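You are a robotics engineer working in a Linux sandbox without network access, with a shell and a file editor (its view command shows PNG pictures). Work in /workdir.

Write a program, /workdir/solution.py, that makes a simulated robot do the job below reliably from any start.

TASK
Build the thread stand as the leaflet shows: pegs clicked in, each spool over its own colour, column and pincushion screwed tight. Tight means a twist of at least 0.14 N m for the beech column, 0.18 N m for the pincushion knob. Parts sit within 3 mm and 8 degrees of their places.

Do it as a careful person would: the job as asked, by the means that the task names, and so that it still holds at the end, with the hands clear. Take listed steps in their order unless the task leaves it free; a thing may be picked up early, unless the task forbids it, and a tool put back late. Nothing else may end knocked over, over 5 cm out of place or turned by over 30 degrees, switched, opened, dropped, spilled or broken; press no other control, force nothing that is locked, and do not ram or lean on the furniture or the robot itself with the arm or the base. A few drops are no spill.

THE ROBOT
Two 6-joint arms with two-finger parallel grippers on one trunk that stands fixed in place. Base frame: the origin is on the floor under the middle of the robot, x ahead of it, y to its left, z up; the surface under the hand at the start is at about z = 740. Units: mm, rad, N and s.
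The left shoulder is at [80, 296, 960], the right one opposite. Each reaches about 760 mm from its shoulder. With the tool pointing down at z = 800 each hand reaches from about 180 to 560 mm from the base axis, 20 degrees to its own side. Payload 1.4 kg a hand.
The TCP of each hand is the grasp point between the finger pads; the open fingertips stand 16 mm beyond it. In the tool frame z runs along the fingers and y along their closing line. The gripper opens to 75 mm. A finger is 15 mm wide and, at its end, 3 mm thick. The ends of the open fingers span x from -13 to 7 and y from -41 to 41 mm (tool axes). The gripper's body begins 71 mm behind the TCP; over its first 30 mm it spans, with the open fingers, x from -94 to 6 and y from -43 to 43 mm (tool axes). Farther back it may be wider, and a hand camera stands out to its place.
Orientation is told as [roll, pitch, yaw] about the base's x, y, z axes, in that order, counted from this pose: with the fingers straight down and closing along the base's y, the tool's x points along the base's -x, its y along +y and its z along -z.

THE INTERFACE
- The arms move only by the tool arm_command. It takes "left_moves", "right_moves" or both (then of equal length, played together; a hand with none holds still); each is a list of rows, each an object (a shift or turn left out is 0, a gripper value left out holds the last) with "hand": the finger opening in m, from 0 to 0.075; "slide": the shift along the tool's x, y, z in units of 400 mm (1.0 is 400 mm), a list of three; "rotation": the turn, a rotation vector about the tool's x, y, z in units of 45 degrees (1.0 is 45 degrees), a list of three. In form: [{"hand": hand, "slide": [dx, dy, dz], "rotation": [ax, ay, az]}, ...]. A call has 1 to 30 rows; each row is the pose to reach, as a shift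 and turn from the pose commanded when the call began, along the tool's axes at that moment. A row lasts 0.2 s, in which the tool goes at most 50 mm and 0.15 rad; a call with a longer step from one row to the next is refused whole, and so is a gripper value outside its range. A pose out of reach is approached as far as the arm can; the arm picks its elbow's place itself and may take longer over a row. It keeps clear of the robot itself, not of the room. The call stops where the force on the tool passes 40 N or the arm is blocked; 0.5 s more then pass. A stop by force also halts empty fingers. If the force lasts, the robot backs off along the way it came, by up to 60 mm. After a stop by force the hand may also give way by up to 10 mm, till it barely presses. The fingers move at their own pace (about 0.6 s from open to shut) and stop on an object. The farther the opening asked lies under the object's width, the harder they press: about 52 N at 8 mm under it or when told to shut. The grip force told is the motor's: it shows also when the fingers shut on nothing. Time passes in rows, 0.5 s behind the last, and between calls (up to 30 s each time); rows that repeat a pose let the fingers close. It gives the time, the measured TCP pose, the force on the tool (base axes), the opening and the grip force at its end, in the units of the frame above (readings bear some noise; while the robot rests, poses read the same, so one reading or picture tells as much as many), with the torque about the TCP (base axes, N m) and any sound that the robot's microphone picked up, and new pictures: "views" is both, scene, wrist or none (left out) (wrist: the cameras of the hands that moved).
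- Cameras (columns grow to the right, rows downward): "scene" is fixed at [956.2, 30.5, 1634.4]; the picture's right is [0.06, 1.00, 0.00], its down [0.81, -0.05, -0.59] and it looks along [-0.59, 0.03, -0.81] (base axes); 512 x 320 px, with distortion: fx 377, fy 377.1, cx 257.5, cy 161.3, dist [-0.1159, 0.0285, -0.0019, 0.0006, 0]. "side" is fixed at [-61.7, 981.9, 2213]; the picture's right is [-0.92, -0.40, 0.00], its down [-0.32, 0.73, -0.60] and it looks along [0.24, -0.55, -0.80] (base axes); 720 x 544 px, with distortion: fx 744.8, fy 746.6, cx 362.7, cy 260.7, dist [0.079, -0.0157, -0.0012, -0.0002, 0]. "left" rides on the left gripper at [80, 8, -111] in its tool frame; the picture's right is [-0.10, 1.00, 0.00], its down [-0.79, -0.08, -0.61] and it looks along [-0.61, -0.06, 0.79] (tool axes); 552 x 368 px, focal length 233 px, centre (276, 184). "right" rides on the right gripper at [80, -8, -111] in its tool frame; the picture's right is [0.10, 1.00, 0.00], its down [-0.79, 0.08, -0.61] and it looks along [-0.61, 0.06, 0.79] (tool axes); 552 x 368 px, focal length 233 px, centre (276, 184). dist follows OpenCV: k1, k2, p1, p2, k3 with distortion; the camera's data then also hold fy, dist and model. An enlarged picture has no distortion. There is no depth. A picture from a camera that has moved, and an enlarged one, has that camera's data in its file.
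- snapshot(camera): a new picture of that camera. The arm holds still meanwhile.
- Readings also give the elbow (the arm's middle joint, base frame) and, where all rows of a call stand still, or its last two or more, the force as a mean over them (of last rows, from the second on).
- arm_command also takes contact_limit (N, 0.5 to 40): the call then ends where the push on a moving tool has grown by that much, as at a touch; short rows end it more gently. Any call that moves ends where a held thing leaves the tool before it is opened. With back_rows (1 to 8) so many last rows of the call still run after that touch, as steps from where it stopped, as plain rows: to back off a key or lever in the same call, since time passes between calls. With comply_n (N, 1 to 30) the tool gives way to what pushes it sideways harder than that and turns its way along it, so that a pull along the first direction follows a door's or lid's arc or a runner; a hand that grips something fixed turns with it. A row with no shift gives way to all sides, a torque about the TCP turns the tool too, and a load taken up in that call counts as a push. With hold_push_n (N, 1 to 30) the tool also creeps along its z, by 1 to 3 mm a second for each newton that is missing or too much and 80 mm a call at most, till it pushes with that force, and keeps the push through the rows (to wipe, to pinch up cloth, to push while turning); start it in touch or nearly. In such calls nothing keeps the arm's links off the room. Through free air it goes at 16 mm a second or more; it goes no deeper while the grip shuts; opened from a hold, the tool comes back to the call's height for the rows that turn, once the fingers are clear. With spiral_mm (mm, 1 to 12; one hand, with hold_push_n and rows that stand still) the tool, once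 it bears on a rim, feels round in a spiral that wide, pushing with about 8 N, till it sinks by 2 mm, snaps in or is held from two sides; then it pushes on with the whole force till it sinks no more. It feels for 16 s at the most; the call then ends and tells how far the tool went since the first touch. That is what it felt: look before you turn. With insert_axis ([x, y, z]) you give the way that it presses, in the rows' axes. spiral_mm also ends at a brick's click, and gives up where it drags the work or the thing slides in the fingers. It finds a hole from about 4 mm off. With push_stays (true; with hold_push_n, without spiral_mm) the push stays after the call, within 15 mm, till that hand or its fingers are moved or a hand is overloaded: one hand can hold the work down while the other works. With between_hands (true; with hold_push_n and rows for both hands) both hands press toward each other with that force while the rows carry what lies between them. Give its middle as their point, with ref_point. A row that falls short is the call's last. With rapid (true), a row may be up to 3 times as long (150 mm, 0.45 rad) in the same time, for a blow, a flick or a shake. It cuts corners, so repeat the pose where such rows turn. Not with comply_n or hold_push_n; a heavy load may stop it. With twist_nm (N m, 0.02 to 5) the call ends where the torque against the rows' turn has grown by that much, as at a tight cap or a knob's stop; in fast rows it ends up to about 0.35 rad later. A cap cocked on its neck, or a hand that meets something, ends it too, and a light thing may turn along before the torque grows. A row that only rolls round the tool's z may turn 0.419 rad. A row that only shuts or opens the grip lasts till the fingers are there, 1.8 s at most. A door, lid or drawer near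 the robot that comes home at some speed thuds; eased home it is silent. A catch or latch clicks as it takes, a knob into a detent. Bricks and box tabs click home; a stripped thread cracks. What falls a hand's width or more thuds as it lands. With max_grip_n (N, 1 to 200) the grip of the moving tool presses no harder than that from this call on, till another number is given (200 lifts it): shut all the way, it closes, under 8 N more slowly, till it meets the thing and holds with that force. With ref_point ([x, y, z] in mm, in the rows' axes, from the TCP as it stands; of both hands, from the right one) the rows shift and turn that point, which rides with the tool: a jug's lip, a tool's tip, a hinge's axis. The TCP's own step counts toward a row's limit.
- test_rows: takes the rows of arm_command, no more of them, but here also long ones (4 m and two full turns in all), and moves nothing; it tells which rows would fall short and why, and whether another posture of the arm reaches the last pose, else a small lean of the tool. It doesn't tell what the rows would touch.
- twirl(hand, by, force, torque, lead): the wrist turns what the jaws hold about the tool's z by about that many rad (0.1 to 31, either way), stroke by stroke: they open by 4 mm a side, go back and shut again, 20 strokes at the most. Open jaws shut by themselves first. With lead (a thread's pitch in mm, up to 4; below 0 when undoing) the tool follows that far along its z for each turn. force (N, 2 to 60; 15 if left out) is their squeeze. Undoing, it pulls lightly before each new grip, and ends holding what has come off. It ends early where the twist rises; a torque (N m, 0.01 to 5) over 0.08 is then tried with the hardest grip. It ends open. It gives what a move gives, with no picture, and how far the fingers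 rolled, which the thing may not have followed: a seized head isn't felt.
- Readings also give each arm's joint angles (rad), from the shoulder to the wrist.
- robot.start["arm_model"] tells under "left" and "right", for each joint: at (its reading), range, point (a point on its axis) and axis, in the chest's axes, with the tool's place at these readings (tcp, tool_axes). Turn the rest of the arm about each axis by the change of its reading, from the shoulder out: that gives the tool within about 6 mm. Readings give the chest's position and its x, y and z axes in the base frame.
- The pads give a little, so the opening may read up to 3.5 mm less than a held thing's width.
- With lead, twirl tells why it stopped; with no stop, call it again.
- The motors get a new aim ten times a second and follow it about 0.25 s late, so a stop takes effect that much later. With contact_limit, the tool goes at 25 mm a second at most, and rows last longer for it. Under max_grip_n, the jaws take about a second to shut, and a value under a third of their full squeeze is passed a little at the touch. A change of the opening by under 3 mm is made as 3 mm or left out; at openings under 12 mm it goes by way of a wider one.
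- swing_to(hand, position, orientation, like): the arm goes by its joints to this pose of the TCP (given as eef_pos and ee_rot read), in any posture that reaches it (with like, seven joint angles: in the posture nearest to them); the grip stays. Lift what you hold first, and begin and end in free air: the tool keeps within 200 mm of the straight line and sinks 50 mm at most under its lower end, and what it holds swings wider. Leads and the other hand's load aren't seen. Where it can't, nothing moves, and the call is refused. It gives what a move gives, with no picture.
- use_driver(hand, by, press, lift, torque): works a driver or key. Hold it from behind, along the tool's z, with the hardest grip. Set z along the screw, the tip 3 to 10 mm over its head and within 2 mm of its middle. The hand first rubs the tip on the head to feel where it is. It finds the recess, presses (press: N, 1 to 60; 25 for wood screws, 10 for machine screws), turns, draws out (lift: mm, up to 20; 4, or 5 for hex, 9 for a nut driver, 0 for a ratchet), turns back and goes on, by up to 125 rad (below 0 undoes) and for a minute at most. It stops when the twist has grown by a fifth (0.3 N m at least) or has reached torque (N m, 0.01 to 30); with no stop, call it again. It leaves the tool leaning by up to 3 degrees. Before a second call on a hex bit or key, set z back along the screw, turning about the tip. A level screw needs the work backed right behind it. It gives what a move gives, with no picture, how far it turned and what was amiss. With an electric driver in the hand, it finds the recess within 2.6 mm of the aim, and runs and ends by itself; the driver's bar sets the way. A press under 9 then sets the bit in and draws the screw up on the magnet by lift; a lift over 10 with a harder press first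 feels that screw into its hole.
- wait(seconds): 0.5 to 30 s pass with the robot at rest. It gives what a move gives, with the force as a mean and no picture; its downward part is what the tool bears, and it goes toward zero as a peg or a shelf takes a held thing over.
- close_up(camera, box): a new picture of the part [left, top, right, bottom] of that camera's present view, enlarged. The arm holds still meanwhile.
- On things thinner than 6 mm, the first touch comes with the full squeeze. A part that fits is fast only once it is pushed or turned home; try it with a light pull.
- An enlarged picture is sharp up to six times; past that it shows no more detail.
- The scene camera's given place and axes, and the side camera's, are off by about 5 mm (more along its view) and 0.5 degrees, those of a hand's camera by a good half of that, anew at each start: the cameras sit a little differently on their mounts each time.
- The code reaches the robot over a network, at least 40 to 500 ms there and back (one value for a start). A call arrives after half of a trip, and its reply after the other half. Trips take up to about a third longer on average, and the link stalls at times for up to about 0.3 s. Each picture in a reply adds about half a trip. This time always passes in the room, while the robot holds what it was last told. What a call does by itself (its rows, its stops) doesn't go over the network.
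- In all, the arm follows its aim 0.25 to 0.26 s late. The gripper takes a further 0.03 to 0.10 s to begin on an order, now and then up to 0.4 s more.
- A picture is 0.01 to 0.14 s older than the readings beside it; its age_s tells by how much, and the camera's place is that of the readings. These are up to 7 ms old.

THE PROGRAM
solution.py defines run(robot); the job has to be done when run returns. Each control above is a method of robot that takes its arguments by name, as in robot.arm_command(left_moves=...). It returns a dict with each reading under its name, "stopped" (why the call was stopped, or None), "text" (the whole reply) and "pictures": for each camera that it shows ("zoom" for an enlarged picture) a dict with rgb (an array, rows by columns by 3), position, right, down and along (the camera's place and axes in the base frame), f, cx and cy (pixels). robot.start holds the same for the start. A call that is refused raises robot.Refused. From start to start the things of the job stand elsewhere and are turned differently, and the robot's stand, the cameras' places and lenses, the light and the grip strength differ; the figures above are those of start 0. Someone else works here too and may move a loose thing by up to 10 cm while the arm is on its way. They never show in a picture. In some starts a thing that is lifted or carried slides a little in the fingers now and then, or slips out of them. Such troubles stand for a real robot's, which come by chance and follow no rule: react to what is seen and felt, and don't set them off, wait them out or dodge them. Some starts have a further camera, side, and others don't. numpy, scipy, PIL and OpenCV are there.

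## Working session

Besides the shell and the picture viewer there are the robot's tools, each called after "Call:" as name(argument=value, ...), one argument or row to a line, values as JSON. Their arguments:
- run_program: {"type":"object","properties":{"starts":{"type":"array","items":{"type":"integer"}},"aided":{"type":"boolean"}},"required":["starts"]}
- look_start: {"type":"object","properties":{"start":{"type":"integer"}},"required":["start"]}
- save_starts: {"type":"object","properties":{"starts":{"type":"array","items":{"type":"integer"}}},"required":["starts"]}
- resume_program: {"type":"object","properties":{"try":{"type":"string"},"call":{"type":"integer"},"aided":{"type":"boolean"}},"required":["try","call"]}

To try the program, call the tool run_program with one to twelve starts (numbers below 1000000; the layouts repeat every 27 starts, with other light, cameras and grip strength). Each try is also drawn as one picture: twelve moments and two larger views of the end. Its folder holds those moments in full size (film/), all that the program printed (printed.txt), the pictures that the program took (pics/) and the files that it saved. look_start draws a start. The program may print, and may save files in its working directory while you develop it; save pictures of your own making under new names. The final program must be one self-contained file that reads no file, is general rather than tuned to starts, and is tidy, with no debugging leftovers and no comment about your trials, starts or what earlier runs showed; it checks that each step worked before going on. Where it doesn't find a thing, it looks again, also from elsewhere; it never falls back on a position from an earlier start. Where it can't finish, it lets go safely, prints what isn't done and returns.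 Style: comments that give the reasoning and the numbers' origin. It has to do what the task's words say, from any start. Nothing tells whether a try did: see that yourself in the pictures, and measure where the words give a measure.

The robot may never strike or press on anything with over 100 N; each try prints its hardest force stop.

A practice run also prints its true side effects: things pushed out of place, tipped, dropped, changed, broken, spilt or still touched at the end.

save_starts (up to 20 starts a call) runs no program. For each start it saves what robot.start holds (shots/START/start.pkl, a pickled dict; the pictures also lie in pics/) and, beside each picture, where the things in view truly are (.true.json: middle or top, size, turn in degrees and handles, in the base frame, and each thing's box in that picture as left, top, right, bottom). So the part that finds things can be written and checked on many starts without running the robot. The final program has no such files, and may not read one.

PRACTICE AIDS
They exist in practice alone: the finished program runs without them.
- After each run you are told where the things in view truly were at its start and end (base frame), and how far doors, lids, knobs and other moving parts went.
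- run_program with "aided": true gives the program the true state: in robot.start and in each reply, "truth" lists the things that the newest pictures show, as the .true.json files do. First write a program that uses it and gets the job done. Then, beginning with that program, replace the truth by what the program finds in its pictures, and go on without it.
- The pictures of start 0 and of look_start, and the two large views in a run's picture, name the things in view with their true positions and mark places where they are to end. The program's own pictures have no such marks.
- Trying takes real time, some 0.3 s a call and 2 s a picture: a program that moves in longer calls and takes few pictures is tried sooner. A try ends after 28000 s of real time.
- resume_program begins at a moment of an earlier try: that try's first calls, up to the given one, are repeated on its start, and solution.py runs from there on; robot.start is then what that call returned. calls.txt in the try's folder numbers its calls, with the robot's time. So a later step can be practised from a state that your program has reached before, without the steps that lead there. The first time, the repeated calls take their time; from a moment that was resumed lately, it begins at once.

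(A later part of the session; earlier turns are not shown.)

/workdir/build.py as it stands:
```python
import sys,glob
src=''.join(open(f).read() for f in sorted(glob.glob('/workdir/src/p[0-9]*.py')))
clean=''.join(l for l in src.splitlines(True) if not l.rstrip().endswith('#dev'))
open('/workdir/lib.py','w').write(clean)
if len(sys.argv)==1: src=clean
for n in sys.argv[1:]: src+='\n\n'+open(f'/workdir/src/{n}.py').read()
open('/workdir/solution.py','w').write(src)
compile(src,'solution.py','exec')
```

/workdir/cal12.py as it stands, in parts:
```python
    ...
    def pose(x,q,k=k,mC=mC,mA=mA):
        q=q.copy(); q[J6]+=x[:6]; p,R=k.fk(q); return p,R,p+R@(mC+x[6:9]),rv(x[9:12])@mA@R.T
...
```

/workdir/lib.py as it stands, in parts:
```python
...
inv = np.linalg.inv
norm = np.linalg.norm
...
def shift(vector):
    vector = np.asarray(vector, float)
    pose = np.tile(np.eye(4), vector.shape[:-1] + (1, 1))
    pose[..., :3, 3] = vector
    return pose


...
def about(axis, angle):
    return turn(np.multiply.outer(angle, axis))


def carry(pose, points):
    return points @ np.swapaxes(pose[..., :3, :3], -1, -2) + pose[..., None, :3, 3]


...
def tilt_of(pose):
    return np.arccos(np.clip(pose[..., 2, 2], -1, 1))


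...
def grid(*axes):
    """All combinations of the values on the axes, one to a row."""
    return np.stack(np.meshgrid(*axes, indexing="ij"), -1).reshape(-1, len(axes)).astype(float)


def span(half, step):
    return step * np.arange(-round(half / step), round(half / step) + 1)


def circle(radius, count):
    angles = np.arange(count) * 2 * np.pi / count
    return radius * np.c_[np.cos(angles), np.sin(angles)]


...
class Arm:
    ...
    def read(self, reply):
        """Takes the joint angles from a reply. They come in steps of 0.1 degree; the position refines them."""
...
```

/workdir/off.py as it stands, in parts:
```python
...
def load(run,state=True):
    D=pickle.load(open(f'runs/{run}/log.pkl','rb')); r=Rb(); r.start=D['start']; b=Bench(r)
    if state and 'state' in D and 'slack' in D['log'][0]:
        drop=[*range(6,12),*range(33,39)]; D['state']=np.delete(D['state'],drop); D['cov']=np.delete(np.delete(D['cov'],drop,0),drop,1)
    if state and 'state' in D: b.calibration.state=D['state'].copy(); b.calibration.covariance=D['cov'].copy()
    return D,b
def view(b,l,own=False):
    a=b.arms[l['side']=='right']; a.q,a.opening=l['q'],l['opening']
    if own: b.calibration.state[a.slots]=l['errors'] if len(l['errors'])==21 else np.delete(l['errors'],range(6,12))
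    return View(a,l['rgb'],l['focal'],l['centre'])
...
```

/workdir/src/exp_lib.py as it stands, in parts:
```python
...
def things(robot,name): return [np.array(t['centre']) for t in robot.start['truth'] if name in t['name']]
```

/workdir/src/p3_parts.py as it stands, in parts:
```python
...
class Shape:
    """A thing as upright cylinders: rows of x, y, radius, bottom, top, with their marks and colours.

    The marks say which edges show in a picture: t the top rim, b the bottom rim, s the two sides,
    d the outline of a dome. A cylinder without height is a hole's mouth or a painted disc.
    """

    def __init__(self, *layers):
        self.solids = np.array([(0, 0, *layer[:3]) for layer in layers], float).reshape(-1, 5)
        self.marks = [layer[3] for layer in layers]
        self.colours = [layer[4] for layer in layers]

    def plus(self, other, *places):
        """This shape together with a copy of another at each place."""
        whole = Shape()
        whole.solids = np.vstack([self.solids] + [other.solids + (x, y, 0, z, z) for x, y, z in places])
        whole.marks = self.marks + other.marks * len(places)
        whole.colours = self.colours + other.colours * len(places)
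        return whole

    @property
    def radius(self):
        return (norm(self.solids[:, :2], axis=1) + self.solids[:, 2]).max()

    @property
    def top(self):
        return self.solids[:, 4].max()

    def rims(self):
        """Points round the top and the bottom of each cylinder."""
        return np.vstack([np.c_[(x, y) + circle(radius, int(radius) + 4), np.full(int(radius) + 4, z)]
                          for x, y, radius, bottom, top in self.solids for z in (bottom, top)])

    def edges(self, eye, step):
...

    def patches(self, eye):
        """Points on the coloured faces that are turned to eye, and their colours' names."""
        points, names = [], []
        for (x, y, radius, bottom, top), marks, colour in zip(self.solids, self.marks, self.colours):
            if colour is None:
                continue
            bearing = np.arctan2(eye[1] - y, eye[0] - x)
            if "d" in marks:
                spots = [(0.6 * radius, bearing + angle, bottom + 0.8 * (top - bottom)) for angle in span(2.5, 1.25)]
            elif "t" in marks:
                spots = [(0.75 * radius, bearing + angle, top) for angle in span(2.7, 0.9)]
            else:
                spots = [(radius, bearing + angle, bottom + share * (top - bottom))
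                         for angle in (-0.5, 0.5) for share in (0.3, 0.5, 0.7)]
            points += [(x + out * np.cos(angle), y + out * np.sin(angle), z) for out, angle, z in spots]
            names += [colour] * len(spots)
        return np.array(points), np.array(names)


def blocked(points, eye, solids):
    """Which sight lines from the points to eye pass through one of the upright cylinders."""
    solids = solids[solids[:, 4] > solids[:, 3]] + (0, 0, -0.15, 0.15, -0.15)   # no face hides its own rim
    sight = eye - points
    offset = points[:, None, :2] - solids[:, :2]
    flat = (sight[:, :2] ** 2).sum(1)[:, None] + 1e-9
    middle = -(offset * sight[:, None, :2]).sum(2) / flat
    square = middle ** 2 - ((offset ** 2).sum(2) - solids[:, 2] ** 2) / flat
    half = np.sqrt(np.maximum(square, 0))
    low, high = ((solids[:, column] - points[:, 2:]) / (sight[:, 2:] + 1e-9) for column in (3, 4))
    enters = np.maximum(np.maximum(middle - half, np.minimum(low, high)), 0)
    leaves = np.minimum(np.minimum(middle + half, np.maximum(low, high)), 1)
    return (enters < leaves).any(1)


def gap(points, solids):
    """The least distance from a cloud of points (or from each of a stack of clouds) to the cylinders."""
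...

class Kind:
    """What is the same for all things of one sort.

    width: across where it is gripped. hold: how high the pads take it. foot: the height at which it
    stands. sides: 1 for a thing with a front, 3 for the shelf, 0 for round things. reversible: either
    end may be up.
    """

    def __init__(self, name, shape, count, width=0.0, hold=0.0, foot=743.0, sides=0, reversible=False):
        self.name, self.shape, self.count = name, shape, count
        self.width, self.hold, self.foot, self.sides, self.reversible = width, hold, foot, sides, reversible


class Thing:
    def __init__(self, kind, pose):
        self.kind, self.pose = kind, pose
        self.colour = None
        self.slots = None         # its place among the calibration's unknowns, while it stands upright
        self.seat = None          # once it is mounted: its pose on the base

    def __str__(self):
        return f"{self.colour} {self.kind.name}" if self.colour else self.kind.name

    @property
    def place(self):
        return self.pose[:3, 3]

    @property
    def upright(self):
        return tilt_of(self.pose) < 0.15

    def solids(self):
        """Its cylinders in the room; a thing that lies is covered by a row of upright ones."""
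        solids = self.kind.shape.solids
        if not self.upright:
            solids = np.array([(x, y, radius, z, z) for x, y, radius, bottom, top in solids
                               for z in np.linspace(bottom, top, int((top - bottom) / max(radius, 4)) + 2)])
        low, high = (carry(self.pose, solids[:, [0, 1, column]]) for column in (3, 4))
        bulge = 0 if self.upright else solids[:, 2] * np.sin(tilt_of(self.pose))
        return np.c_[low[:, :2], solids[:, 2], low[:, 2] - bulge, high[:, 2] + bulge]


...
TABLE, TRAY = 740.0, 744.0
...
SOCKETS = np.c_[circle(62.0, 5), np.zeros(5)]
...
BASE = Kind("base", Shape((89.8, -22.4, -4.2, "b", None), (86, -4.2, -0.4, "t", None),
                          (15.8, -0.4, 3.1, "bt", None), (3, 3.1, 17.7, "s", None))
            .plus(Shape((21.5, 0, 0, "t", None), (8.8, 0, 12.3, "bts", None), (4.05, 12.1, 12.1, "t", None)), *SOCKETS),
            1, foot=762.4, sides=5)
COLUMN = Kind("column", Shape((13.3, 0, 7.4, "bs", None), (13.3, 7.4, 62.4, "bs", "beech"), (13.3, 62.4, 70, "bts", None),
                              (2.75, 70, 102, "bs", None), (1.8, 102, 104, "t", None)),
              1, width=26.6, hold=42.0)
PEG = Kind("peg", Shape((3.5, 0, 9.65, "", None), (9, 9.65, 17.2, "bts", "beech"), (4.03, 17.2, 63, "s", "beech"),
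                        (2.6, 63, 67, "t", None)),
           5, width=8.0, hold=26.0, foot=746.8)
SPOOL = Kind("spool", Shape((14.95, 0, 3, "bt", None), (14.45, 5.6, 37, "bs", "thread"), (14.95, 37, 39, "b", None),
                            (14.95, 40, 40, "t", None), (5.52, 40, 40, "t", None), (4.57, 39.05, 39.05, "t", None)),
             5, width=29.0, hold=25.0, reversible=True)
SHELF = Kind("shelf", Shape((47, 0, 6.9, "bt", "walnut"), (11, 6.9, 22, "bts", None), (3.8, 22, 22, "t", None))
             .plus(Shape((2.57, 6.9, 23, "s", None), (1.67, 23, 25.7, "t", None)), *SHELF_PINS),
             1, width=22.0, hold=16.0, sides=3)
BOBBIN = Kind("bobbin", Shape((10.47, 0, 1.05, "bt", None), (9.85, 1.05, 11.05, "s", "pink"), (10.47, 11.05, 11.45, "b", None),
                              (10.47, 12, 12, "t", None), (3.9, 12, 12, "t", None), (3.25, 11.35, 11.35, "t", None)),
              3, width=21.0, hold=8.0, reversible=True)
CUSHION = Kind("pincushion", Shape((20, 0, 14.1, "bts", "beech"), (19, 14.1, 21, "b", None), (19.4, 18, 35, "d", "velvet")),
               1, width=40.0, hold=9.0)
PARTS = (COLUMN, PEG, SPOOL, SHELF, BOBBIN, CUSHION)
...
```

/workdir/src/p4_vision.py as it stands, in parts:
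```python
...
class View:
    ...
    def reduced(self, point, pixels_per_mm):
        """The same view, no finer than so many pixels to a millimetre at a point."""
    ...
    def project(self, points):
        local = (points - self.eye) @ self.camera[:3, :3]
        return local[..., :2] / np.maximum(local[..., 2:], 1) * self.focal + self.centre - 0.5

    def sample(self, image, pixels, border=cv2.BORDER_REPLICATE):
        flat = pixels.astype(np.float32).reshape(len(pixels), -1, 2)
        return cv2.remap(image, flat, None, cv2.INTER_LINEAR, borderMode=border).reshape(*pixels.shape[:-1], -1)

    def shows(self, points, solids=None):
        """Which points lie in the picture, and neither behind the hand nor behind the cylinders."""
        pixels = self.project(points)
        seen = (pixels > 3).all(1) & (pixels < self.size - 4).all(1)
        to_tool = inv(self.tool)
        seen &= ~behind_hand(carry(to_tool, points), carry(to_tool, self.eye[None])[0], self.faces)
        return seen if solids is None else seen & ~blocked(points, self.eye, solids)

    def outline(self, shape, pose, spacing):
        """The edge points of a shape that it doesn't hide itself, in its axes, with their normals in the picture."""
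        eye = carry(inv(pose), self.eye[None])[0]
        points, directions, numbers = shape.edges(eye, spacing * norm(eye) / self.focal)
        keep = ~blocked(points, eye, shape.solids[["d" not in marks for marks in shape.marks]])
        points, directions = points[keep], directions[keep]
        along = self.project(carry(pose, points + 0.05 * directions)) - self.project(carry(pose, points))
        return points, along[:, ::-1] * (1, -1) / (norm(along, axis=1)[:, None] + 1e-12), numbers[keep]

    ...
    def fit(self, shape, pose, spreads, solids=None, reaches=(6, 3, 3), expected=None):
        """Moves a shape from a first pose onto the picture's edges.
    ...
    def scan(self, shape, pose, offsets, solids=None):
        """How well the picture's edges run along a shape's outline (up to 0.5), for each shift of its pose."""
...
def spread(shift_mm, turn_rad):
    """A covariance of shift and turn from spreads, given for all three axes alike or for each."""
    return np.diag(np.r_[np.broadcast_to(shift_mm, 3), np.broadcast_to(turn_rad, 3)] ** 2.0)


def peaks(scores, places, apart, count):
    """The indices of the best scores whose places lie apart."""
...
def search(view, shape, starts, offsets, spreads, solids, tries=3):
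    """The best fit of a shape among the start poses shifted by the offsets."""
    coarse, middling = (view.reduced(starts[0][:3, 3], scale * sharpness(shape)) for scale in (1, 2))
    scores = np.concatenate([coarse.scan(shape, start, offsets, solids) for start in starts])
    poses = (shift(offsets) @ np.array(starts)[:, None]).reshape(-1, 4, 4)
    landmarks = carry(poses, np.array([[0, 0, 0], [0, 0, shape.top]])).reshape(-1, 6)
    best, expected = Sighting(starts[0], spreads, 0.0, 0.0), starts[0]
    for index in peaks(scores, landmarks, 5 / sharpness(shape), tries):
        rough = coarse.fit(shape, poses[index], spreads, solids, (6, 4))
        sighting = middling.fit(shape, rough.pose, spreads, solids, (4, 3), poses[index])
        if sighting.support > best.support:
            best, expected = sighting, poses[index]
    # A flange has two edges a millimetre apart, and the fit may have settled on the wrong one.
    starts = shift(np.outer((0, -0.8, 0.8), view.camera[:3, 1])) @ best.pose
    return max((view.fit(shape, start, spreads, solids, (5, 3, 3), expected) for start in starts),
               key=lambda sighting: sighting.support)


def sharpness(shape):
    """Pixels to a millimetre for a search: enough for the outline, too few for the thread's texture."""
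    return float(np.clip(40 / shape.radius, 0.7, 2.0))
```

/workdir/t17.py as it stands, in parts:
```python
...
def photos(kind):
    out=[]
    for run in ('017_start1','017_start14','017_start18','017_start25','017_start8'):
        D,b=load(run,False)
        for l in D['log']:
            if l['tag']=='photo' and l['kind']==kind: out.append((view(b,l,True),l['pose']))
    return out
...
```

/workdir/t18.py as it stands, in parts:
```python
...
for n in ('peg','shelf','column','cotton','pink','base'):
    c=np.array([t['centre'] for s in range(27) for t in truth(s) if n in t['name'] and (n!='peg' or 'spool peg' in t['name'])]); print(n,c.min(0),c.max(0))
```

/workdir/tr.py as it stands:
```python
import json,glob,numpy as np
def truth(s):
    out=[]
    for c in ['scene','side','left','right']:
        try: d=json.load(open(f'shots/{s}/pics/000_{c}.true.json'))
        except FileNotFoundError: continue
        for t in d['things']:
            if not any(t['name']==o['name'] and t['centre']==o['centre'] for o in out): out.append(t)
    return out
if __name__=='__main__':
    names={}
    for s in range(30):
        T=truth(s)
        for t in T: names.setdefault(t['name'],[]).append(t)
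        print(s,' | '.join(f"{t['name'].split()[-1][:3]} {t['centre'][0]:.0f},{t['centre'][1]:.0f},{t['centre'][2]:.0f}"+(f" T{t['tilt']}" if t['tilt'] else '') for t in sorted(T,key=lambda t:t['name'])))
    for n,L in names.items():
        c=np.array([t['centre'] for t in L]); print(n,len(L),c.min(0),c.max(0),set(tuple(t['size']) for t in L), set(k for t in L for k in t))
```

```bash
cd /workdir && python3 - <<'EOF'
import re
p='/workdir/src/p3_parts.py'; s=open(p).read()
s=s.replace('''rows of x, y, radius, bottom, top, with their marks and colours.''','''rows of x, y, radius, bottom, top, each with its marks.''')
s=s.replace('''        self.colours = [layer[4] for layer in layers]\n''','').replace('''        whole.colours = self.colours + other.colours * len(places)\n''','')
s=s[:s.index('    def patches(')].rstrip()+'\n\n\n'+s[s.index('def blocked('):]
s=re.sub(r'(", )(None|"beech"|"thread"|"walnut"|"pink"|"velvet")\)', '")', s)
old=s[s.index('class Kind:'):s.index('class Thing:')]
s=s.replace(old,'''class Kind:
    """What is the same for all things of one sort."""

    def __init__(self, name, shape, count, width=0.0, hold=0.0, foot=743.0, sides=0, band=None, reversible=False):
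        self.name, self.shape, self.count = name, shape, count
        self.width, self.hold = width, hold      # across where it is gripped; how high the pads take it
        self.foot = foot                         # the height in the room at which it stands
        self.sides = sides                       # in how many positions it looks alike; 0 for round things
        self.band = band                         # radius, bottom and top of its coloured part
        self.reversible = reversible             # either end may be up


''')
s=s.replace('5, width=29.0, hold=25.0, reversible=True)','5, width=29.0, hold=25.0, band=(14.5, 9, 33), reversible=True)')
s=s.replace('3, width=21.0, hold=8.0, reversible=True)','3, width=21.0, hold=8.0, band=(9.9, 2.5, 8), reversible=True)')
s=s.replace('1, width=40.0, hold=9.0)','1, width=40.0, hold=9.0, band=(19.4, 17, 24))')
open(p,'w').write(s)
p='/workdir/src/p4_vision.py'; s=open(p).read()
s=s.replace('''    coarse, middling = (view.reduced(starts[0][:3, 3], scale * sharpness(shape)) for scale in (1, 2))
''','''    # Finer than 4.5 pixels to a millimetre, a picture only adds the facets and the grain of things.
    coarse, middling, fine = (view.reduced(starts[0][:3, 3], pixels)
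                              for pixels in (sharpness(shape), 1.6 * sharpness(shape), 4.5))
''').replace("return max((view.fit(shape, start,","return max((fine.fit(shape, start,")
s=s.replace('''    def outline(self''','''    def hue(self, points, solids):
        """The colour at those of the points that show, as logarithms of red and blue over green; or None."""
        points = points[self.shows(points, solids)]
        if len(points) < 3:
            return None
        red, green, blue = np.log(self.sample(self.image, self.project(points))).T
        return np.median([red - green, blue - green], axis=1)

    def band_hue(self, kind, pose, solids):
        """The colour of a part's thread or velvet."""
        radius, bottom, top = kind.band
        eye = carry(inv(pose), self.eye[None])[0]
        angles, heights = grid(np.arctan2(eye[1], eye[0]) + span(0.75, 0.25), np.linspace(bottom, top, 5)).T
        points = np.c_[radius * np.cos(angles), radius * np.sin(angles), heights]
        return self.hue(carry(pose, points[~blocked(points, eye, kind.shape.solids)]), solids)

    def outline(self''')
open(p,'w').write(s)
EOF
sed -n '/^# The sizes/,/^PARTS/p' src/p3_parts.py; python3 build.py; cat > t21.py <<'EOF'
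from off import *
import tr
for run in ('017_start1','017_start14','017_start18','017_start25','017_start8'):
    D,b=load(run,False); H=[]
    for l in D['log']:
        if l['side']!='right': continue
        v=view(b,l,True)
        if l['tag']=='base':
            B=Thing(BASE,l['pose']); H.append([v.hue(carry(B.pose,np.c_[circle(18,16),np.zeros(16)]+c),B.solids()) for c in SOCKETS]); P=B.pose
            if len(H)==4: print(run,'discs',np.median([h for h in H if all(x is not None for x in h)],0).round(2).tolist())
        if l['tag']=='photo':
            k={k.name:k for k in PARTS}[l['kind']]; s=search(v,k.shape,[l['pose']],grid(span(4,1),span(4,1),span(4,4)),spread((20,20,8),(.03,.03,.2)),None)
            h=v.band_hue(k,s.pose,None); im=np.log(np.median(v.image.reshape(-1,3),0))
            if s.support>.35: print('   ',k.name[:3],h,'%.2f'%(im[0]+im[2]-2*im[1]),end='')
    print()
EOF
python3 t21.py
```

```text
# The sizes were measured in close pictures from several sides. A part's origin is the middle of its
# foot; the base's is the middle of its top face.
TABLE, TRAY = 740.0, 744.0
COLOURS = ("red", "yellow", "green", "blue", "white")
SOCKETS = np.c_[circle(62.0, 5), np.zeros(5)]
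SHELF_PINS = np.c_[circle(35.0, 3), np.zeros(3)]

BASE = Kind("base", Shape((89.8, -22.4, -4.2, "b"), (86, -4.2, -0.4, "t"),
                          (15.8, -0.4, 3.1, "bt"), (3, 3.1, 17.7, "s"))
            .plus(Shape((21.5, 0, 0, "t"), (8.8, 0, 12.3, "bts"), (4.05, 12.1, 12.1, "t")), *SOCKETS),
            1, foot=762.4, sides=5)
COLUMN = Kind("column", Shape((13.3, 0, 7.4, "bs"), (13.3, 7.4, 62.4, "bs"), (13.3, 62.4, 70, "bts"),
                              (2.75, 70, 102, "bs"), (1.8, 102, 104, "t")),
              1, width=26.6, hold=42.0)
PEG = Kind("peg", Shape((3.5, 0, 9.65, ""), (9, 9.65, 17.2, "bts"), (4.03, 17.2, 63, "s"),
                        (2.6, 63, 67, "t")),
           5, width=8.0, hold=26.0, foot=746.8)
SPOOL = Kind("spool", Shape((14.95, 0, 3, "bt"), (14.45, 5.6, 37, "bs"), (14.95, 37, 39, "b"),
                            (14.95, 40, 40, "t"), (5.52, 40, 40, "t"), (4.57, 39.05, 39.05, "t")),
             5, width=29.0, hold=25.0, band=(14.5, 9, 33), reversible=True)
SHELF = Kind("shelf", Shape((47, 0, 6.9, "bt"), (11, 6.9, 22, "bts"), (3.8, 22, 22, "t"))
             .plus(Shape((2.57, 6.9, 23, "s"), (1.67, 23, 25.7, "t")), *SHELF_PINS),
             1, width=22.0, hold=16.0, sides=3)
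BOBBIN = Kind("bobbin", Shape((10.47, 0, 1.05, "bt"), (9.85, 1.05, 11.05, "s"), (10.47, 11.05, 11.45, "b"),
                              (10.47, 12, 12, "t"), (3.9, 12, 12, "t"), (3.25, 11.35, 11.35, "t")),
              3, width=21.0, hold=8.0, band=(9.9, 2.5, 8), reversible=True)
CUSHION = Kind("pincushion", Shape((20, 0, 14.1, "bts"), (19, 14.1, 21, "b"), (19.4, 18, 35, "d")),
               1, width=40.0, hold=9.0, band=(19.4, 17, 24))
PARTS = (COLUMN, PEG, SPOOL, SHELF, BOBBIN, CUSHION)
017_start1 discs [[-0.4000000059604645, 0.36000001430511475], [0.0, 0.009999999776482582], [0.9800000190734863, -0.23000000417232513], [0.2199999988079071, -1.149999976158142], [-0.3199999928474426, -0.3799999952316284]]
    bob [ 0.46 -0.02] -0.04    bob [0.45 0.01] -0.02    bob [ 0.48 -0.01] -0.03    bob [0.46 0.  ] -0.02    spo [ 0.26 -1.06] -0.10    spo [ 0.26 -1.27] -0.07    pin [ 0.3  -0.06] -0.03    pin [ 0.56 -0.03] -0.01    spo [-0.25 -0.43] -0.06    spo [-0.26 -0.41] -0.07
017_start14 discs [[-0.5, 0.3799999952316284], [-0.07000000029802322, 0.019999999552965164], [0.9599999785423279, -0.23000000417232513], [0.12999999523162842, -1.1799999475479126], [-0.4099999964237213, -0.3700000047683716]]
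    bob [ 0.35 -0.02] -0.09    bob [0.32 0.09] -0.08    bob [0.33 0.02] -0.08    spo [ 0.16 -0.93] -0.12    spo [ 0.12 -0.9 ] -0.12    spo [ 0.94 -0.19] -0.10    spo [ 0.87 -0.15] -0.08    pin [ 0.18 -0.04] -0.08    pin [0.45 0.02] -0.06
017_start18 discs [[-0.18000000715255737, -0.46000000834465027], [-0.2800000011920929, 0.25999999046325684], [0.10000000149011612, -0.07999999821186066], [1.0, -0.28999999165534973], [0.28999999165534973, -0.7900000214576721]]
    bob [ 0.57 -0.1 ] -0.03    bob [ 0.55 -0.09] -0.01    bob [ 0.58 -0.14] -0.01    bob [ 0.54 -0.12] -0.00    spo [ 0.41 -1.27] -0.03    spo [ 0.4  -1.43] -0.03    spo [ 1.13 -0.38] -0.03    spo [ 1.13 -0.47] -0.01    pin [ 0.58 -0.19] -0.03    pin [ 0.67 -0.16] 0.00
017_start25 discs [[-0.3100000023841858, 0.27000001072883606], [0.019999999552965164, -0.05000000074505806], [0.9599999785423279, -0.4000000059604645], [0.23999999463558197, -1.190000057220459], [-0.27000001072883606, -0.46000000834465027]]
    bob [ 0.48 -0.05] -0.11    bob [ 0.47 -0.02] -0.07    bob [ 0.45 -0.1 ] -0.09    spo [ 0.05 -0.1 ] -0.10    spo [ 0.05 -0.07] -0.05    pin [ 0.5  -0.12] -0.12    pin [ 0.58 -0.09] -0.13    spo [-0.28  0.25] -0.10    spo [-0.27  0.24] -0.08
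017_start8 discs [[-0.33000001311302185, 0.27000001072883606], [0.029999999329447746, -0.03999999910593033], [0.8999999761581421, -0.23000000417232513], [0.20000000298023224, -0.6399999856948853], [-0.2800000011920929, -0.4099999964237213]]
    bob [ 0.43 -0.01] -0.06    bob [0.5  0.01] -0.07    bob [0.44 0.  ] -0.05    bob [0.42 0.02] -0.05    spo [ 1.01 -0.2 ] -0.07    spo [ 1.   -0.19] -0.06    pin [ 0.52 -0.02] -0.07    pin [ 0.56 -0.02] -0.07    spo [-0.41  0.31] -0.05    spo [-0.41  0.3 ] -0.05
```

```bash
cd /workdir && python3 - <<'EOF'
p='/workdir/src/p3_parts.py'; s=open(p).read()
s=s.replace('''COLOURS = ("red", "yellow", "green", "blue", "white")
''','''# The discs' and threads' colours in the hand cameras, as logarithms of red and of blue over green.
HUES = {"red": (0.97, -0.27), "yellow": (0.22, -1.05), "green": (-0.3, -0.41), "blue": (-0.36, 0.3), "white": (0.02, -0.03)}
''')
s=s.replace('''class Thing:
''','''    def lying(self, yaw):
        """Its pose when it lies on its side on the ground at the origin."""
        slope = np.arctan((9 - 3.5) / 48) if self is PEG else 0.0      # a peg rests on its collar and its tip
        middle = 17.0 if self is PEG else self.shape.top / 2
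        return shift(self.shape.radius * Z) @ about(Z, yaw) @ about(Y, np.pi / 2 + slope) @ shift(-middle * Z)


class Thing:
''').replace('''either end may be up


    def lying''','''either end may be up

    def lying''')
s=s.replace('''    @property
    def upright(self):''','''    @property
    def middle(self):
        return self.place + self.pose[:3, 2] * self.kind.shape.top / 2

    @property
    def upright(self):''')
open(p,'w').write(s)
p='/workdir/src/p4_vision.py'; s=open(p).read()
s+='''

def sweep(view, kind, attitudes, solids, count):
    """The best sightings of a kind of thing, in any of these attitudes, anywhere on the table in a view."""
    shape, step = kind.shape, 2.5 / sharpness(kind.shape)
    # The outline is worked out once for each tile of 40 mm, and shifted about within it.
    cells = round(40 / step)
    offsets = grid(*[(np.arange(cells) - (cells - 1) / 2) * step] * 2, [0])
    tiles = grid(*(np.arange(low, high, cells * step) for low, high in WORK_AREA), [TRAY - 1])
    pixels = view.project(tiles + shape.top / 2 * Z)
    tiles = tiles[(pixels > -20).all(1) & (pixels < view.size + 20).all(1) & (gap(tiles[:, None], solids) > -25)]
    if not len(tiles):
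        return []
    coarse = view.reduced(tiles.mean(0), sharpness(shape))
    starts = (shift(tiles)[:, None] @ attitudes).reshape(-1, 4, 4)
    scores = np.concatenate([coarse.scan(shape, start, offsets, solids) for start in starts])
    middles = (carry(starts, np.array([[0, 0, shape.top / 2]])) + offsets).reshape(-1, 3)
    scores[gap(middles[:, None] * (1, 1, 0) + (TRAY + 8) * Z, solids) < 0.7 * min(shape.radius, shape.top)] = 0
    sightings = []
    for index in peaks(scores, middles, 8, count):
        start = shift(offsets[index % len(offsets)]) @ starts[index // len(offsets)]
        spreads = spread((10, 10, 3), (0.03, 0.03, 0.3) if tilt_of(start) < 0.1 else 0.2)
        rough = coarse.fit(shape, start, spreads, solids, (5, 3))
        sightings.append(view.fit(shape, rough.pose, spreads, solids, (4, 3), start))
    return sightings
'''
open(p,'w').write(s)
p='/workdir/src/p3_parts.py'; s=open(p).read()
s=s.replace('''TABLE, TRAY = 740.0, 744.0
''','''TABLE, TRAY = 740.0, 744.0
WORK_AREA = ((160, 760), (-660, 660))      # in x and y: as far as the arms reach on the table
''')
open(p,'w').write(s)
EOF
python3 build.py; cat > det.py <<'EOF'
from off import *
import sys,tr
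KN={'column':COLUMN,'spool peg':PEG,'shelf':SHELF,'cotton':SPOOL,'pink':BOBBIN}
def upright(k): return shift((k.foot-743)*Z)@about(Z,np.arange(4)*np.pi/6 if k.sides else np.zeros(1))
for run in sys.argv[1:]:
    D,b=load(run,False); s0=int(run.split('start')[1]); t0=time.time()
    V=[view(b,l,True) for l in D['log'] if l['tag']=='survey']
    B=Thing(BASE,[l for l in D['log'] if l['tag']=='base' and l['side']=='left'][-1]['pose']); sol=B.solids()
    T=[(k,np.array(t['centre']),t['tilt']) for t in tr.truth(s0) for n,k in KN.items() if n in t['name']]
    for k in PARTS:
        C=[(s,v) for v in V for s in sweep(v,k,upright(k),sol,k.count+1) if s.support*min(1,s.coverage/.7)>.28]
        C.sort(key=lambda c:-c[0].support*min(1,c[0].coverage/.7)); out=[]
        for s,v in C:
            if any(norm(o[0][:2]-s.pose[:2,3])<max(25,k.shape.radius*1.5) for o in out): continue
            sup=[]
            for w in V:
                if w.shows(carry(s.pose,k.shape.rims())).mean()>.8:
                    st=2.5/sharpness(k.shape); R=10 if w.arm is v.arm else 15
                    r=search(w,k.shape,[s.pose],grid(span(R,st),span(R,st),[0]),spread((10,10,3),(.03,.03,.3)),sol,2)
                    if r.coverage>.6: sup.append(r.support)
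            h=v.band_hue(k,s.pose,sol) if k.band else None
            d=min([(norm(c[:2]-s.pose[:2,3]),tl) for kk,c,tl in T if kk is k] or [(0,0)])
            out.append((s.pose[:3,3],s.support,sup,h,d))
        print(run[-7:],k.name[:4],' | '.join(f"{'T' if o[4][0]<28 else 'f'}{'/' if o[4][0]<28 and o[4][1] else ''} {o[1]:.2f} {np.mean(o[2]) if o[2] else 0:.2f}({len(o[2])})"+(f" m{o[3].sum():.2f}" if o[3] is not None and k is not SPOOL else '') for o in out[:k.count+3]))
    print('time',time.time()-t0)
EOF
python3 det.py 017_start1 017_start14 017_start18 > v/o1.txt & python3 det.py 017_start25 017_start8 012_start10 > v/o2.txt; wait; cat v/o1.txt v/o2.txt
```

```text
_start1 colu T 0.59 0.62(1) | f 0.46 0.00(0)
_start1 peg T 0.66 0.62(2) | T 0.61 0.61(1) | T 0.60 0.60(1) | T 0.58 0.59(1) | T 0.54 0.58(2) | f 0.41 0.40(1) | f 0.32 0.21(2) | f 0.31 0.31(1)
_start1 spoo T 0.70 0.00(0) | T 0.58 0.59(1) | T 0.57 0.58(1) | T 0.51 0.51(1) | T 0.49 0.49(1) | f 0.34 0.34(1)
_start1 shel T 0.68 0.73(2)
_start1 bobb T 0.69 0.64(3) m0.42 | T 0.63 0.60(2) m0.43 | T 0.62 0.58(1) m0.46 | f 0.46 0.40(2) m-0.06 | f 0.45 0.35(3) m0.09 | f 0.32 0.35(2) m-0.05
_start1 pinc T 0.55 0.58(1) m0.40
time 19.37219214439392
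start14 colu T 0.52 0.54(1)
start14 peg T 0.59 0.60(1) | T 0.57 0.53(2) | T 0.54 0.54(2) | T 0.51 0.57(1) | T 0.46 0.46(1) | f 0.35 0.38(1) | f 0.34 0.00(0) | f 0.32 0.00(0)
start14 spoo T 0.58 0.57(1) | T 0.57 0.57(1) | T 0.52 0.53(1) | T 0.46 0.50(1) | T 0.46 0.48(1)
start14 shel T 0.67 0.81(1)
start14 bobb T 0.63 0.64(1) m0.29 | T 0.62 0.65(1) m0.38 | T 0.60 0.61(1) m0.33 | f 0.46 0.40(2) m-0.08 | f 0.34 0.28(2) m-0.11
start14 pinc T 0.50 0.50(1) m0.26
time 19.067707777023315
start18 colu T 0.70 0.72(1) | f 0.28 0.29(1)
start18 peg T 0.75 0.71(3) | T 0.73 0.65(1) | T 0.69 0.69(2) | T 0.65 0.66(1) | T 0.64 0.67(1) | f 0.37 0.53(1) | f 0.34 0.35(1) | f 0.38 0.22(2)
start18 spoo T 0.71 0.72(1) | T 0.59 0.58(2) | T 0.59 0.55(2) | T 0.56 0.60(1) | T 0.52 0.53(1) | f 0.37 0.38(1) | f 0.32 0.29(1)
start18 shel T 0.88 0.88(1)
start18 bobb T 0.61 0.61(1) m0.42 | T 0.59 0.60(1) m0.45 | f 0.50 0.44(3) m-0.10 | f 0.46 0.43(2) m-0.09 | f 0.41 0.38(2) m0.04 | T/ 0.38 0.36(2) m0.06
start18 pinc T 0.50 0.50(1) m0.43 | T 0.35 0.16(1) m0.06
time 19.745357275009155
start25 colu T 0.48 0.57(1) | f 0.29 0.29(1)
start25 peg T 0.66 0.64(2) | T 0.63 0.59(2) | T 0.61 0.63(1) | T 0.57 0.60(1) | T 0.53 0.56(1) | f 0.39 0.21(1) | f 0.35 0.33(1) | f 0.31 0.00(0)
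start25 spoo T 0.62 0.62(1) | T 0.60 0.56(2) | T 0.58 0.59(1) | T 0.58 0.58(1) | T 0.56 0.57(1) | f 0.35 0.36(1)
start25 shel T 0.73 0.84(1)
start25 bobb T 0.71 0.62(2) m0.41 | T 0.66 0.65(2) m0.38 | T 0.65 0.65(1) m0.32 | f 0.48 0.42(2) m0.02 | f 0.38 0.37(2) m-0.05 | f 0.34 0.34(2) m-0.08
start25 pinc T 0.62 0.66(1) m0.36
time 20.758573055267334
_start8 colu T 0.57 0.62(1) | f 0.47 0.29(2)
_start8 peg T 0.70 0.68(2) | T 0.67 0.60(2) | T 0.62 0.64(1) | T 0.57 0.58(1) | T 0.51 0.54(1) | f 0.40 0.41(1) | f 0.33 0.00(0) | f 0.32 0.26(3)
_start8 spoo T 0.65 0.63(3) | T 0.59 0.59(1) | T 0.55 0.55(1) | T 0.52 0.55(1) | f 0.37 0.38(1)
_start8 shel T 0.72 0.69(2)
_start8 bobb T 0.76 0.75(1) m0.25 | T 0.67 0.68(1) m0.41 | T 0.50 0.50(3) m0.46 | f 0.47 0.45(2) m-0.11 | f 0.44 0.37(3) m0.04 | f 0.43 0.37(2) m-0.14
_start8 pinc T 0.56 0.60(1) m0.45
time 18.732128858566284
start10 colu T 0.62 0.62(1) | f 0.38 0.00(0)
start10 peg T 0.64 0.65(1) | T 0.63 0.55(3) | T 0.62 0.55(2) | T 0.57 0.59(1) | T 0.55 0.55(1) | f 0.32 0.31(1)
start10 spoo T 0.50 0.46(3) | T 0.44 0.46(1) | T 0.43 0.44(1) | T 0.41 0.44(1) | T 0.36 0.37(1) | f 0.34 0.32(1)
start10 shel T 0.76 0.78(2)
start10 bobb T 0.57 0.57(1) m0.38 | T 0.52 0.48(3) m0.37 | f 0.48 0.41(2) m-0.20 | f 0.47 0.42(2) m0.01 | f 0.46 0.38(2) m-0.19 | f 0.43 0.43(1) m-0.17
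start10 pinc T 0.52 0.30(1) m0.29
time 19.128362894058228
```

```bash
cd /workdir && sed -n 28,79p src/x_col.py; tail -32 runs/013_start12/notes.txt 2>/dev/null | cut -c1-220 || true; tail -40 runs/013_start12/printed.txt | cut -c1-200
```

```text
    target = carry(goal, pad(lean)[None])[0]
    arm.aim(pad(lean), target, 0.6); arm.land(pad(lean), target); note('  landed', carry(arm.tool(), pad(lean)[None])[0] - target, err(arm, goal))
    arm.grasp = inv(arm.tool()) @ thing.pose
    arm.relax(0); note('  shut', state(arm))
    arm.held = thing; thing.slots = None
    P = shift(30 * Z) @ arm.tool(); arm.line(P); note('  lifted', err(arm, P), state(arm))
def gauge(b, arm):
    thing = arm.held; thing.pose = arm.tool() @ arm.grasp
    v = b.look(arm, thing, 8); R = np.kron(np.eye(2), v.tool[:3, :3])
    s = search(v, thing.kind.shape, [thing.pose], grid(span(5, 1.2), span(2.4, 1.2), span(4, 4)) @ v.tool[:3, :3].T, R @ spread((4, 2, 4), (0.02, 0.05, 0.02)) @ R.T, None)
    g = inv(v.tool) @ s.pose; d = difference(g, arm.grasp); arm.grasp = g; dump_view(v, 'held', kind=thing.kind.name, pose=s.pose)
    note('  held sup %.2f' % s.support, d[:3], np.degrees(d[3:]), 'sd', np.sqrt(np.diag(s.covariance)[:3]), np.degrees(np.sqrt(np.diag(s.covariance)[3:])), 'grasp', g[:3, 3])
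def see_base(b, arm):
    v = b.look(arm, b.base, 5); s = b.sight(v, b.base, 7); d = difference(s.pose, b.base.pose); b.learn(v, b.base, s); dump_view(v, 'base', pose=b.base.pose)
    note('  base sup %.2f cov %.2f' % (s.support, s.coverage), d[:3], np.degrees(d[3:]), b.base.place, np.degrees(yaw_of(b.base.pose)).round(1))
def enter(b, arm, seat, depth, yaw_wish=None, beyond=6):
    kind = arm.held.kind
    tools, cost = rate_places(b, arm, kind, arm.grasp, b.base.pose @ seat, depth)
    if yaw_wish is not None: cost = np.where(np.isfinite(cost), abs(arm.joints(tools)[:, ROLL] - yaw_wish), np.inf)
    k = cost.argmin()
    def goal(): return shift(depth * Z) @ b.base.pose @ seat @ about(Z, YAWS[k]) @ inv(arm.grasp)
    P = arm.poised(goal(), 16); b.travel(arm, P); note(' hover', err(arm, P))
    gauge(b, arm); see_base(b, arm); tell(b.robot, 'base', kind.name)
    foot = arm.grasp[:3, 3]; mouth = (b.base.pose @ seat)[:3, 3] + depth * Z
    arm.aim(foot, mouth); note('  aimed', (arm.solve(foot, mouth) - arm.q) * 1e3, 'tilt at touch %.2f' % np.degrees(tilt_of(arm.tool(arm.solve(foot, mouth)) @ arm.grasp)))
    arm.land(foot, mouth, mouth - beyond * Z, free=False)
    note('  entered', carry(arm.tool(), foot[None])[0] - mouth, state(arm), repr(arm.heard.count('lick')))
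def setup(robot):
    robot = Spy(robot); b = Bench(robot); base = Thing(BASE, shift([430, 10, 760])); arm = b.arms[0]
    calibrate(b, arm, base, True); from_truth(b, robot); return robot, b, arm
def run(robot):
    robot, b, arm = setup(robot)
    try:
        col = [t for t in b.things if t.kind is COLUMN][0]
        pick(b, arm, col, 0.0)
        enter(b, arm, shift(3.3 * Z), 16.7, 1.3, 10)
        gauge(b, arm); see_base(b, arm); tell(robot, 'base', 'column')
        arm.glide([arm.q] * 4, push=-8 * Z, free=False); note(' pushed', state(arm))
        for stroke in range(7):
            axis = shift(b.base.place); T0 = arm.tool(); done = 0
            for part in range(5):
                T = arm.tool(); T1 = T0.copy(); T1[2, 3] = T[2, 3]
                ang = -0.5 * part - 0.5 * ease(8)
                arm.glide(arm.joints(axis @ about(Z, ang) @ inv(axis) @ T1), push=-8 * Z, free=False)
                note(' turn', stroke, part, err(arm, axis @ about(Z, ang[-1]) @ inv(axis) @ T1), state(arm))
            arm.relax(40); see_base(b, arm); tell(robot, 'base', 'column')
            axis2 = shift(b.base.place); T1 = axis2 @ inv(axis) @ T0; T1[2, 3] = arm.tool()[2, 3]
            arm.glide(arm.joints(axis2 @ about(Z, -2.5 + 2.5 * ease(28)) @ inv(axis2) @ T1)); note(' back', err(arm, T1))
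            arm.relax(0)
        arm.relax(50)
    finally:
        save_log(robot, state=b.calibration.state, cov=b.calibration.covariance)
 turn 3 0 [-2.34 -0.14 -1.54] [0.46 0.66 0.75] z 821.2 F [-5.1  4.8  8.3] M [0.42 0.15 0.14] w 25.5 lag [ -3.  59.   7.   8.  18. -32.]
 turn 3 1 [-2.03 -0.1  -0.39] [0.54 0.33 0.36] z 820.8 F [-6.1  6.6  8.3] M [ 0.2  -0.05  0.17] w 25.5 lag [ -2.  62.   8.  -2.   2. -25.]
 turn 3 2 [-1.33 -0.08  1.61] [ 0.41 -0.08  0.23] z 822.4 F [ 8.2 -9.8  7.3] M [0.45 0.13 0.19] w 25.5 lag [ -1.   6.  38.  -3. -16. -21.]
 turn 3 3 [-0.99  0.77 -1.41] [ 0.38 -0.21  0.47] z 821.0 F [ 5.8 -8.3  5.4] M [ 0.31 -0.04  0.15] w 25.5 lag [ -3.   4.  29. -28. -31. -21.]
 turn 3 4 [-0.83  0.8  -0.42] [ 0.01 -0.24  0.62] z 820.5 F [ 4.2 -7.4  6.2] M [ 0.14 -0.17  0.15] w 25.5 lag [ -4.   9.  26. -14. -39. -20.]
  base sup 0.65 cov 0.85 [-0.1  -0.17 -0.43] [ 0.1   0.02 -0.07] [302.54  -3.72 759.76] 17.3
   truth [('d base', [321.0, -3.0, 760.0], -36.0, 0), ('column', [321.0, -3.0, 821.0], 78.0, 0)]
 back [ 0.42 -0.62 -0.18] [ 0.08  0.12 -0.1 ]
 turn 4 0 [-2.18  0.48 -1.43] [0.51 0.57 0.18] z 819.4 F [-6.8  7.7  6.4] M [ 0.14 -0.13  0.12] w 25.5 lag [ -3.  60.   7.   7.  16. -21.]
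 turn 4 1 [-1.57  0.18 -0.11] [0.4  0.33 0.47] z 819.3 F [-6.2  7.   7.9] M [ 0.27 -0.06  0.12] w 25.5 lag [ -4.  63.   6.  -1.   3. -24.]
 turn 4 2 [-1.22  0.43  1.51] [0.31 0.07 0.49] z 820.8 F [ 6.4 -8.5  5.4] M [ 0.29 -0.05  0.15] w 25.5 lag [ -4.   4.  41.  -2. -14. -22.]
 turn 4 3 [-0.75  1.15 -1.55] [ 0.05 -0.15  0.57] z 819.2 F [ 2.5 -3.4  4.8] M [ 0.16 -0.13  0.15] w 25.5 lag [ -5.   5.  27. -24. -28. -20.]
 turn 4 4 [-0.31  1.03 -0.3 ] [-0.1  -0.21  0.38] z 818.9 F [ 5.4 -7.5  6.5] M [0.27 0.02 0.13] w 25.5 lag [ -6.   7.  29. -15. -38. -14.]
  base sup 0.65 cov 0.85 [-0.04  0.28 -0.07] [ 0.07  0.02 -0.  ] [302.58  -3.35 759.82] 17.3
   truth [('d base', [321.0, -3.0, 760.0], -36.0, 0), ('column', [321.0, -3.0, 821.0], -63.0, 0)]
 back [-0.01  0.28  0.46] [ 0.11  0.13 -0.03]
 turn 5 0 [-2.09 -0.53 -1.65] [0.39 0.64 0.54] z 818.3 F [-2.4  3.1  7.5] M [0.37 0.04 0.12] w 25.6 lag [ -3.  58.   9.   7.  19. -28.]
 turn 5 1 [-1.7   0.12 -0.36] [0.33 0.52 0.19] z 818.0 F [-5.3  6.5  8.3] M [ 0.11 -0.25  0.13] w 25.6 lag [ -4.  61.   8.  -2.   6. -19.]
 turn 5 2 [-1.48  0.93 -0.07] [-0.01 -0.09  0.49] z 817.9 F [ 6.9 -8.4  6.6] M [0.4  0.15 0.13] w 25.6 lag [ -4.  13.  27. -35. -13. -22.]
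 turn 5 3 [-1.08  0.77  0.09] [-0.17 -0.02  0.87] z 818.0 F [ 3.1 -4.1  4.8] M [-0.01 -0.15  0.15] w 25.6 lag [ -6.   8.  30. -31. -24. -24.]
 turn 5 4 [-0.56  0.69 -0.21] [-0.15  0.09  0.6 ] z 817.8 F [ 5.3 -6.2  6.5] M [ 0.07 -0.12  0.15] w 25.6 lag [ -7.   4.  36. -23. -34. -16.]
  base sup 0.66 cov 0.85 [-0.13 -0.18  0.08] [-0.    0.09  0.01] [302.49  -3.5  759.94] 17.4
   truth [('d base', [321.0, -3.0, 760.0], -36.0, 0), ('column', [321.0, -3.0, 820.0], 155.0, 0)]
 back [ 0.6   0.19 -0.07] [ 0.05 -0.18  0.18]
 turn 6 0 [-1.99 -0.19 -1.58] [0.45 0.65 0.78] z 816.9 F [-5.4  4.9  7.5] M [0.27 0.18 0.14] w 25.5 lag [ -4.  58.   8.   6.  18. -31.]
 turn 6 1 [-1.78  0.11 -0.27] [0.36 0.61 0.23] z 816.7 F [-6.5  7.2  7.8] M [ 0.06 -0.21  0.13] w 25.5 lag [ -4.  60.  10.  -4.   7. -19.]
 turn 6 2 [-1.46  0.9   0.4 ] [0.11 0.04 0.36] z 817.1 F [  6.3 -10.1   6.8] M [0.42 0.1  0.15] w 25.5 lag [ -4.  10.  32. -41. -12. -19.]
 turn 6 3 [-0.91  1.03 -0.5 ] [-0.07 -0.03  0.67] z 816.6 F [ 4.5 -5.7  5.9] M [ 0.05 -0.09  0.17] w 25.5 lag [ -6.   7.  30. -29. -25. -21.]
 turn 6 4 [-0.36  0.95 -0.25] [-0.12 -0.02  0.87] z 816.3 F [ 5.5 -7.8  6.1] M [ 0.11 -0.06  0.14] w 25.5 lag [ -7.   5.  34. -21. -35. -21.]
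  base sup 0.66 cov 0.85 [ 0.11 -0.13 -0.02] [ 0.04  0.04 -0.04] [303.    -3.26 759.95] 17.4
   truth [('d base', [321.0, -3.0, 760.0], -36.0, 0), ('column', [321.0, -3.0, 820.0], 12.0, 0)]
 back [-1.12  0.36 -0.44] [ 0.23  0.14 -0.28]
```

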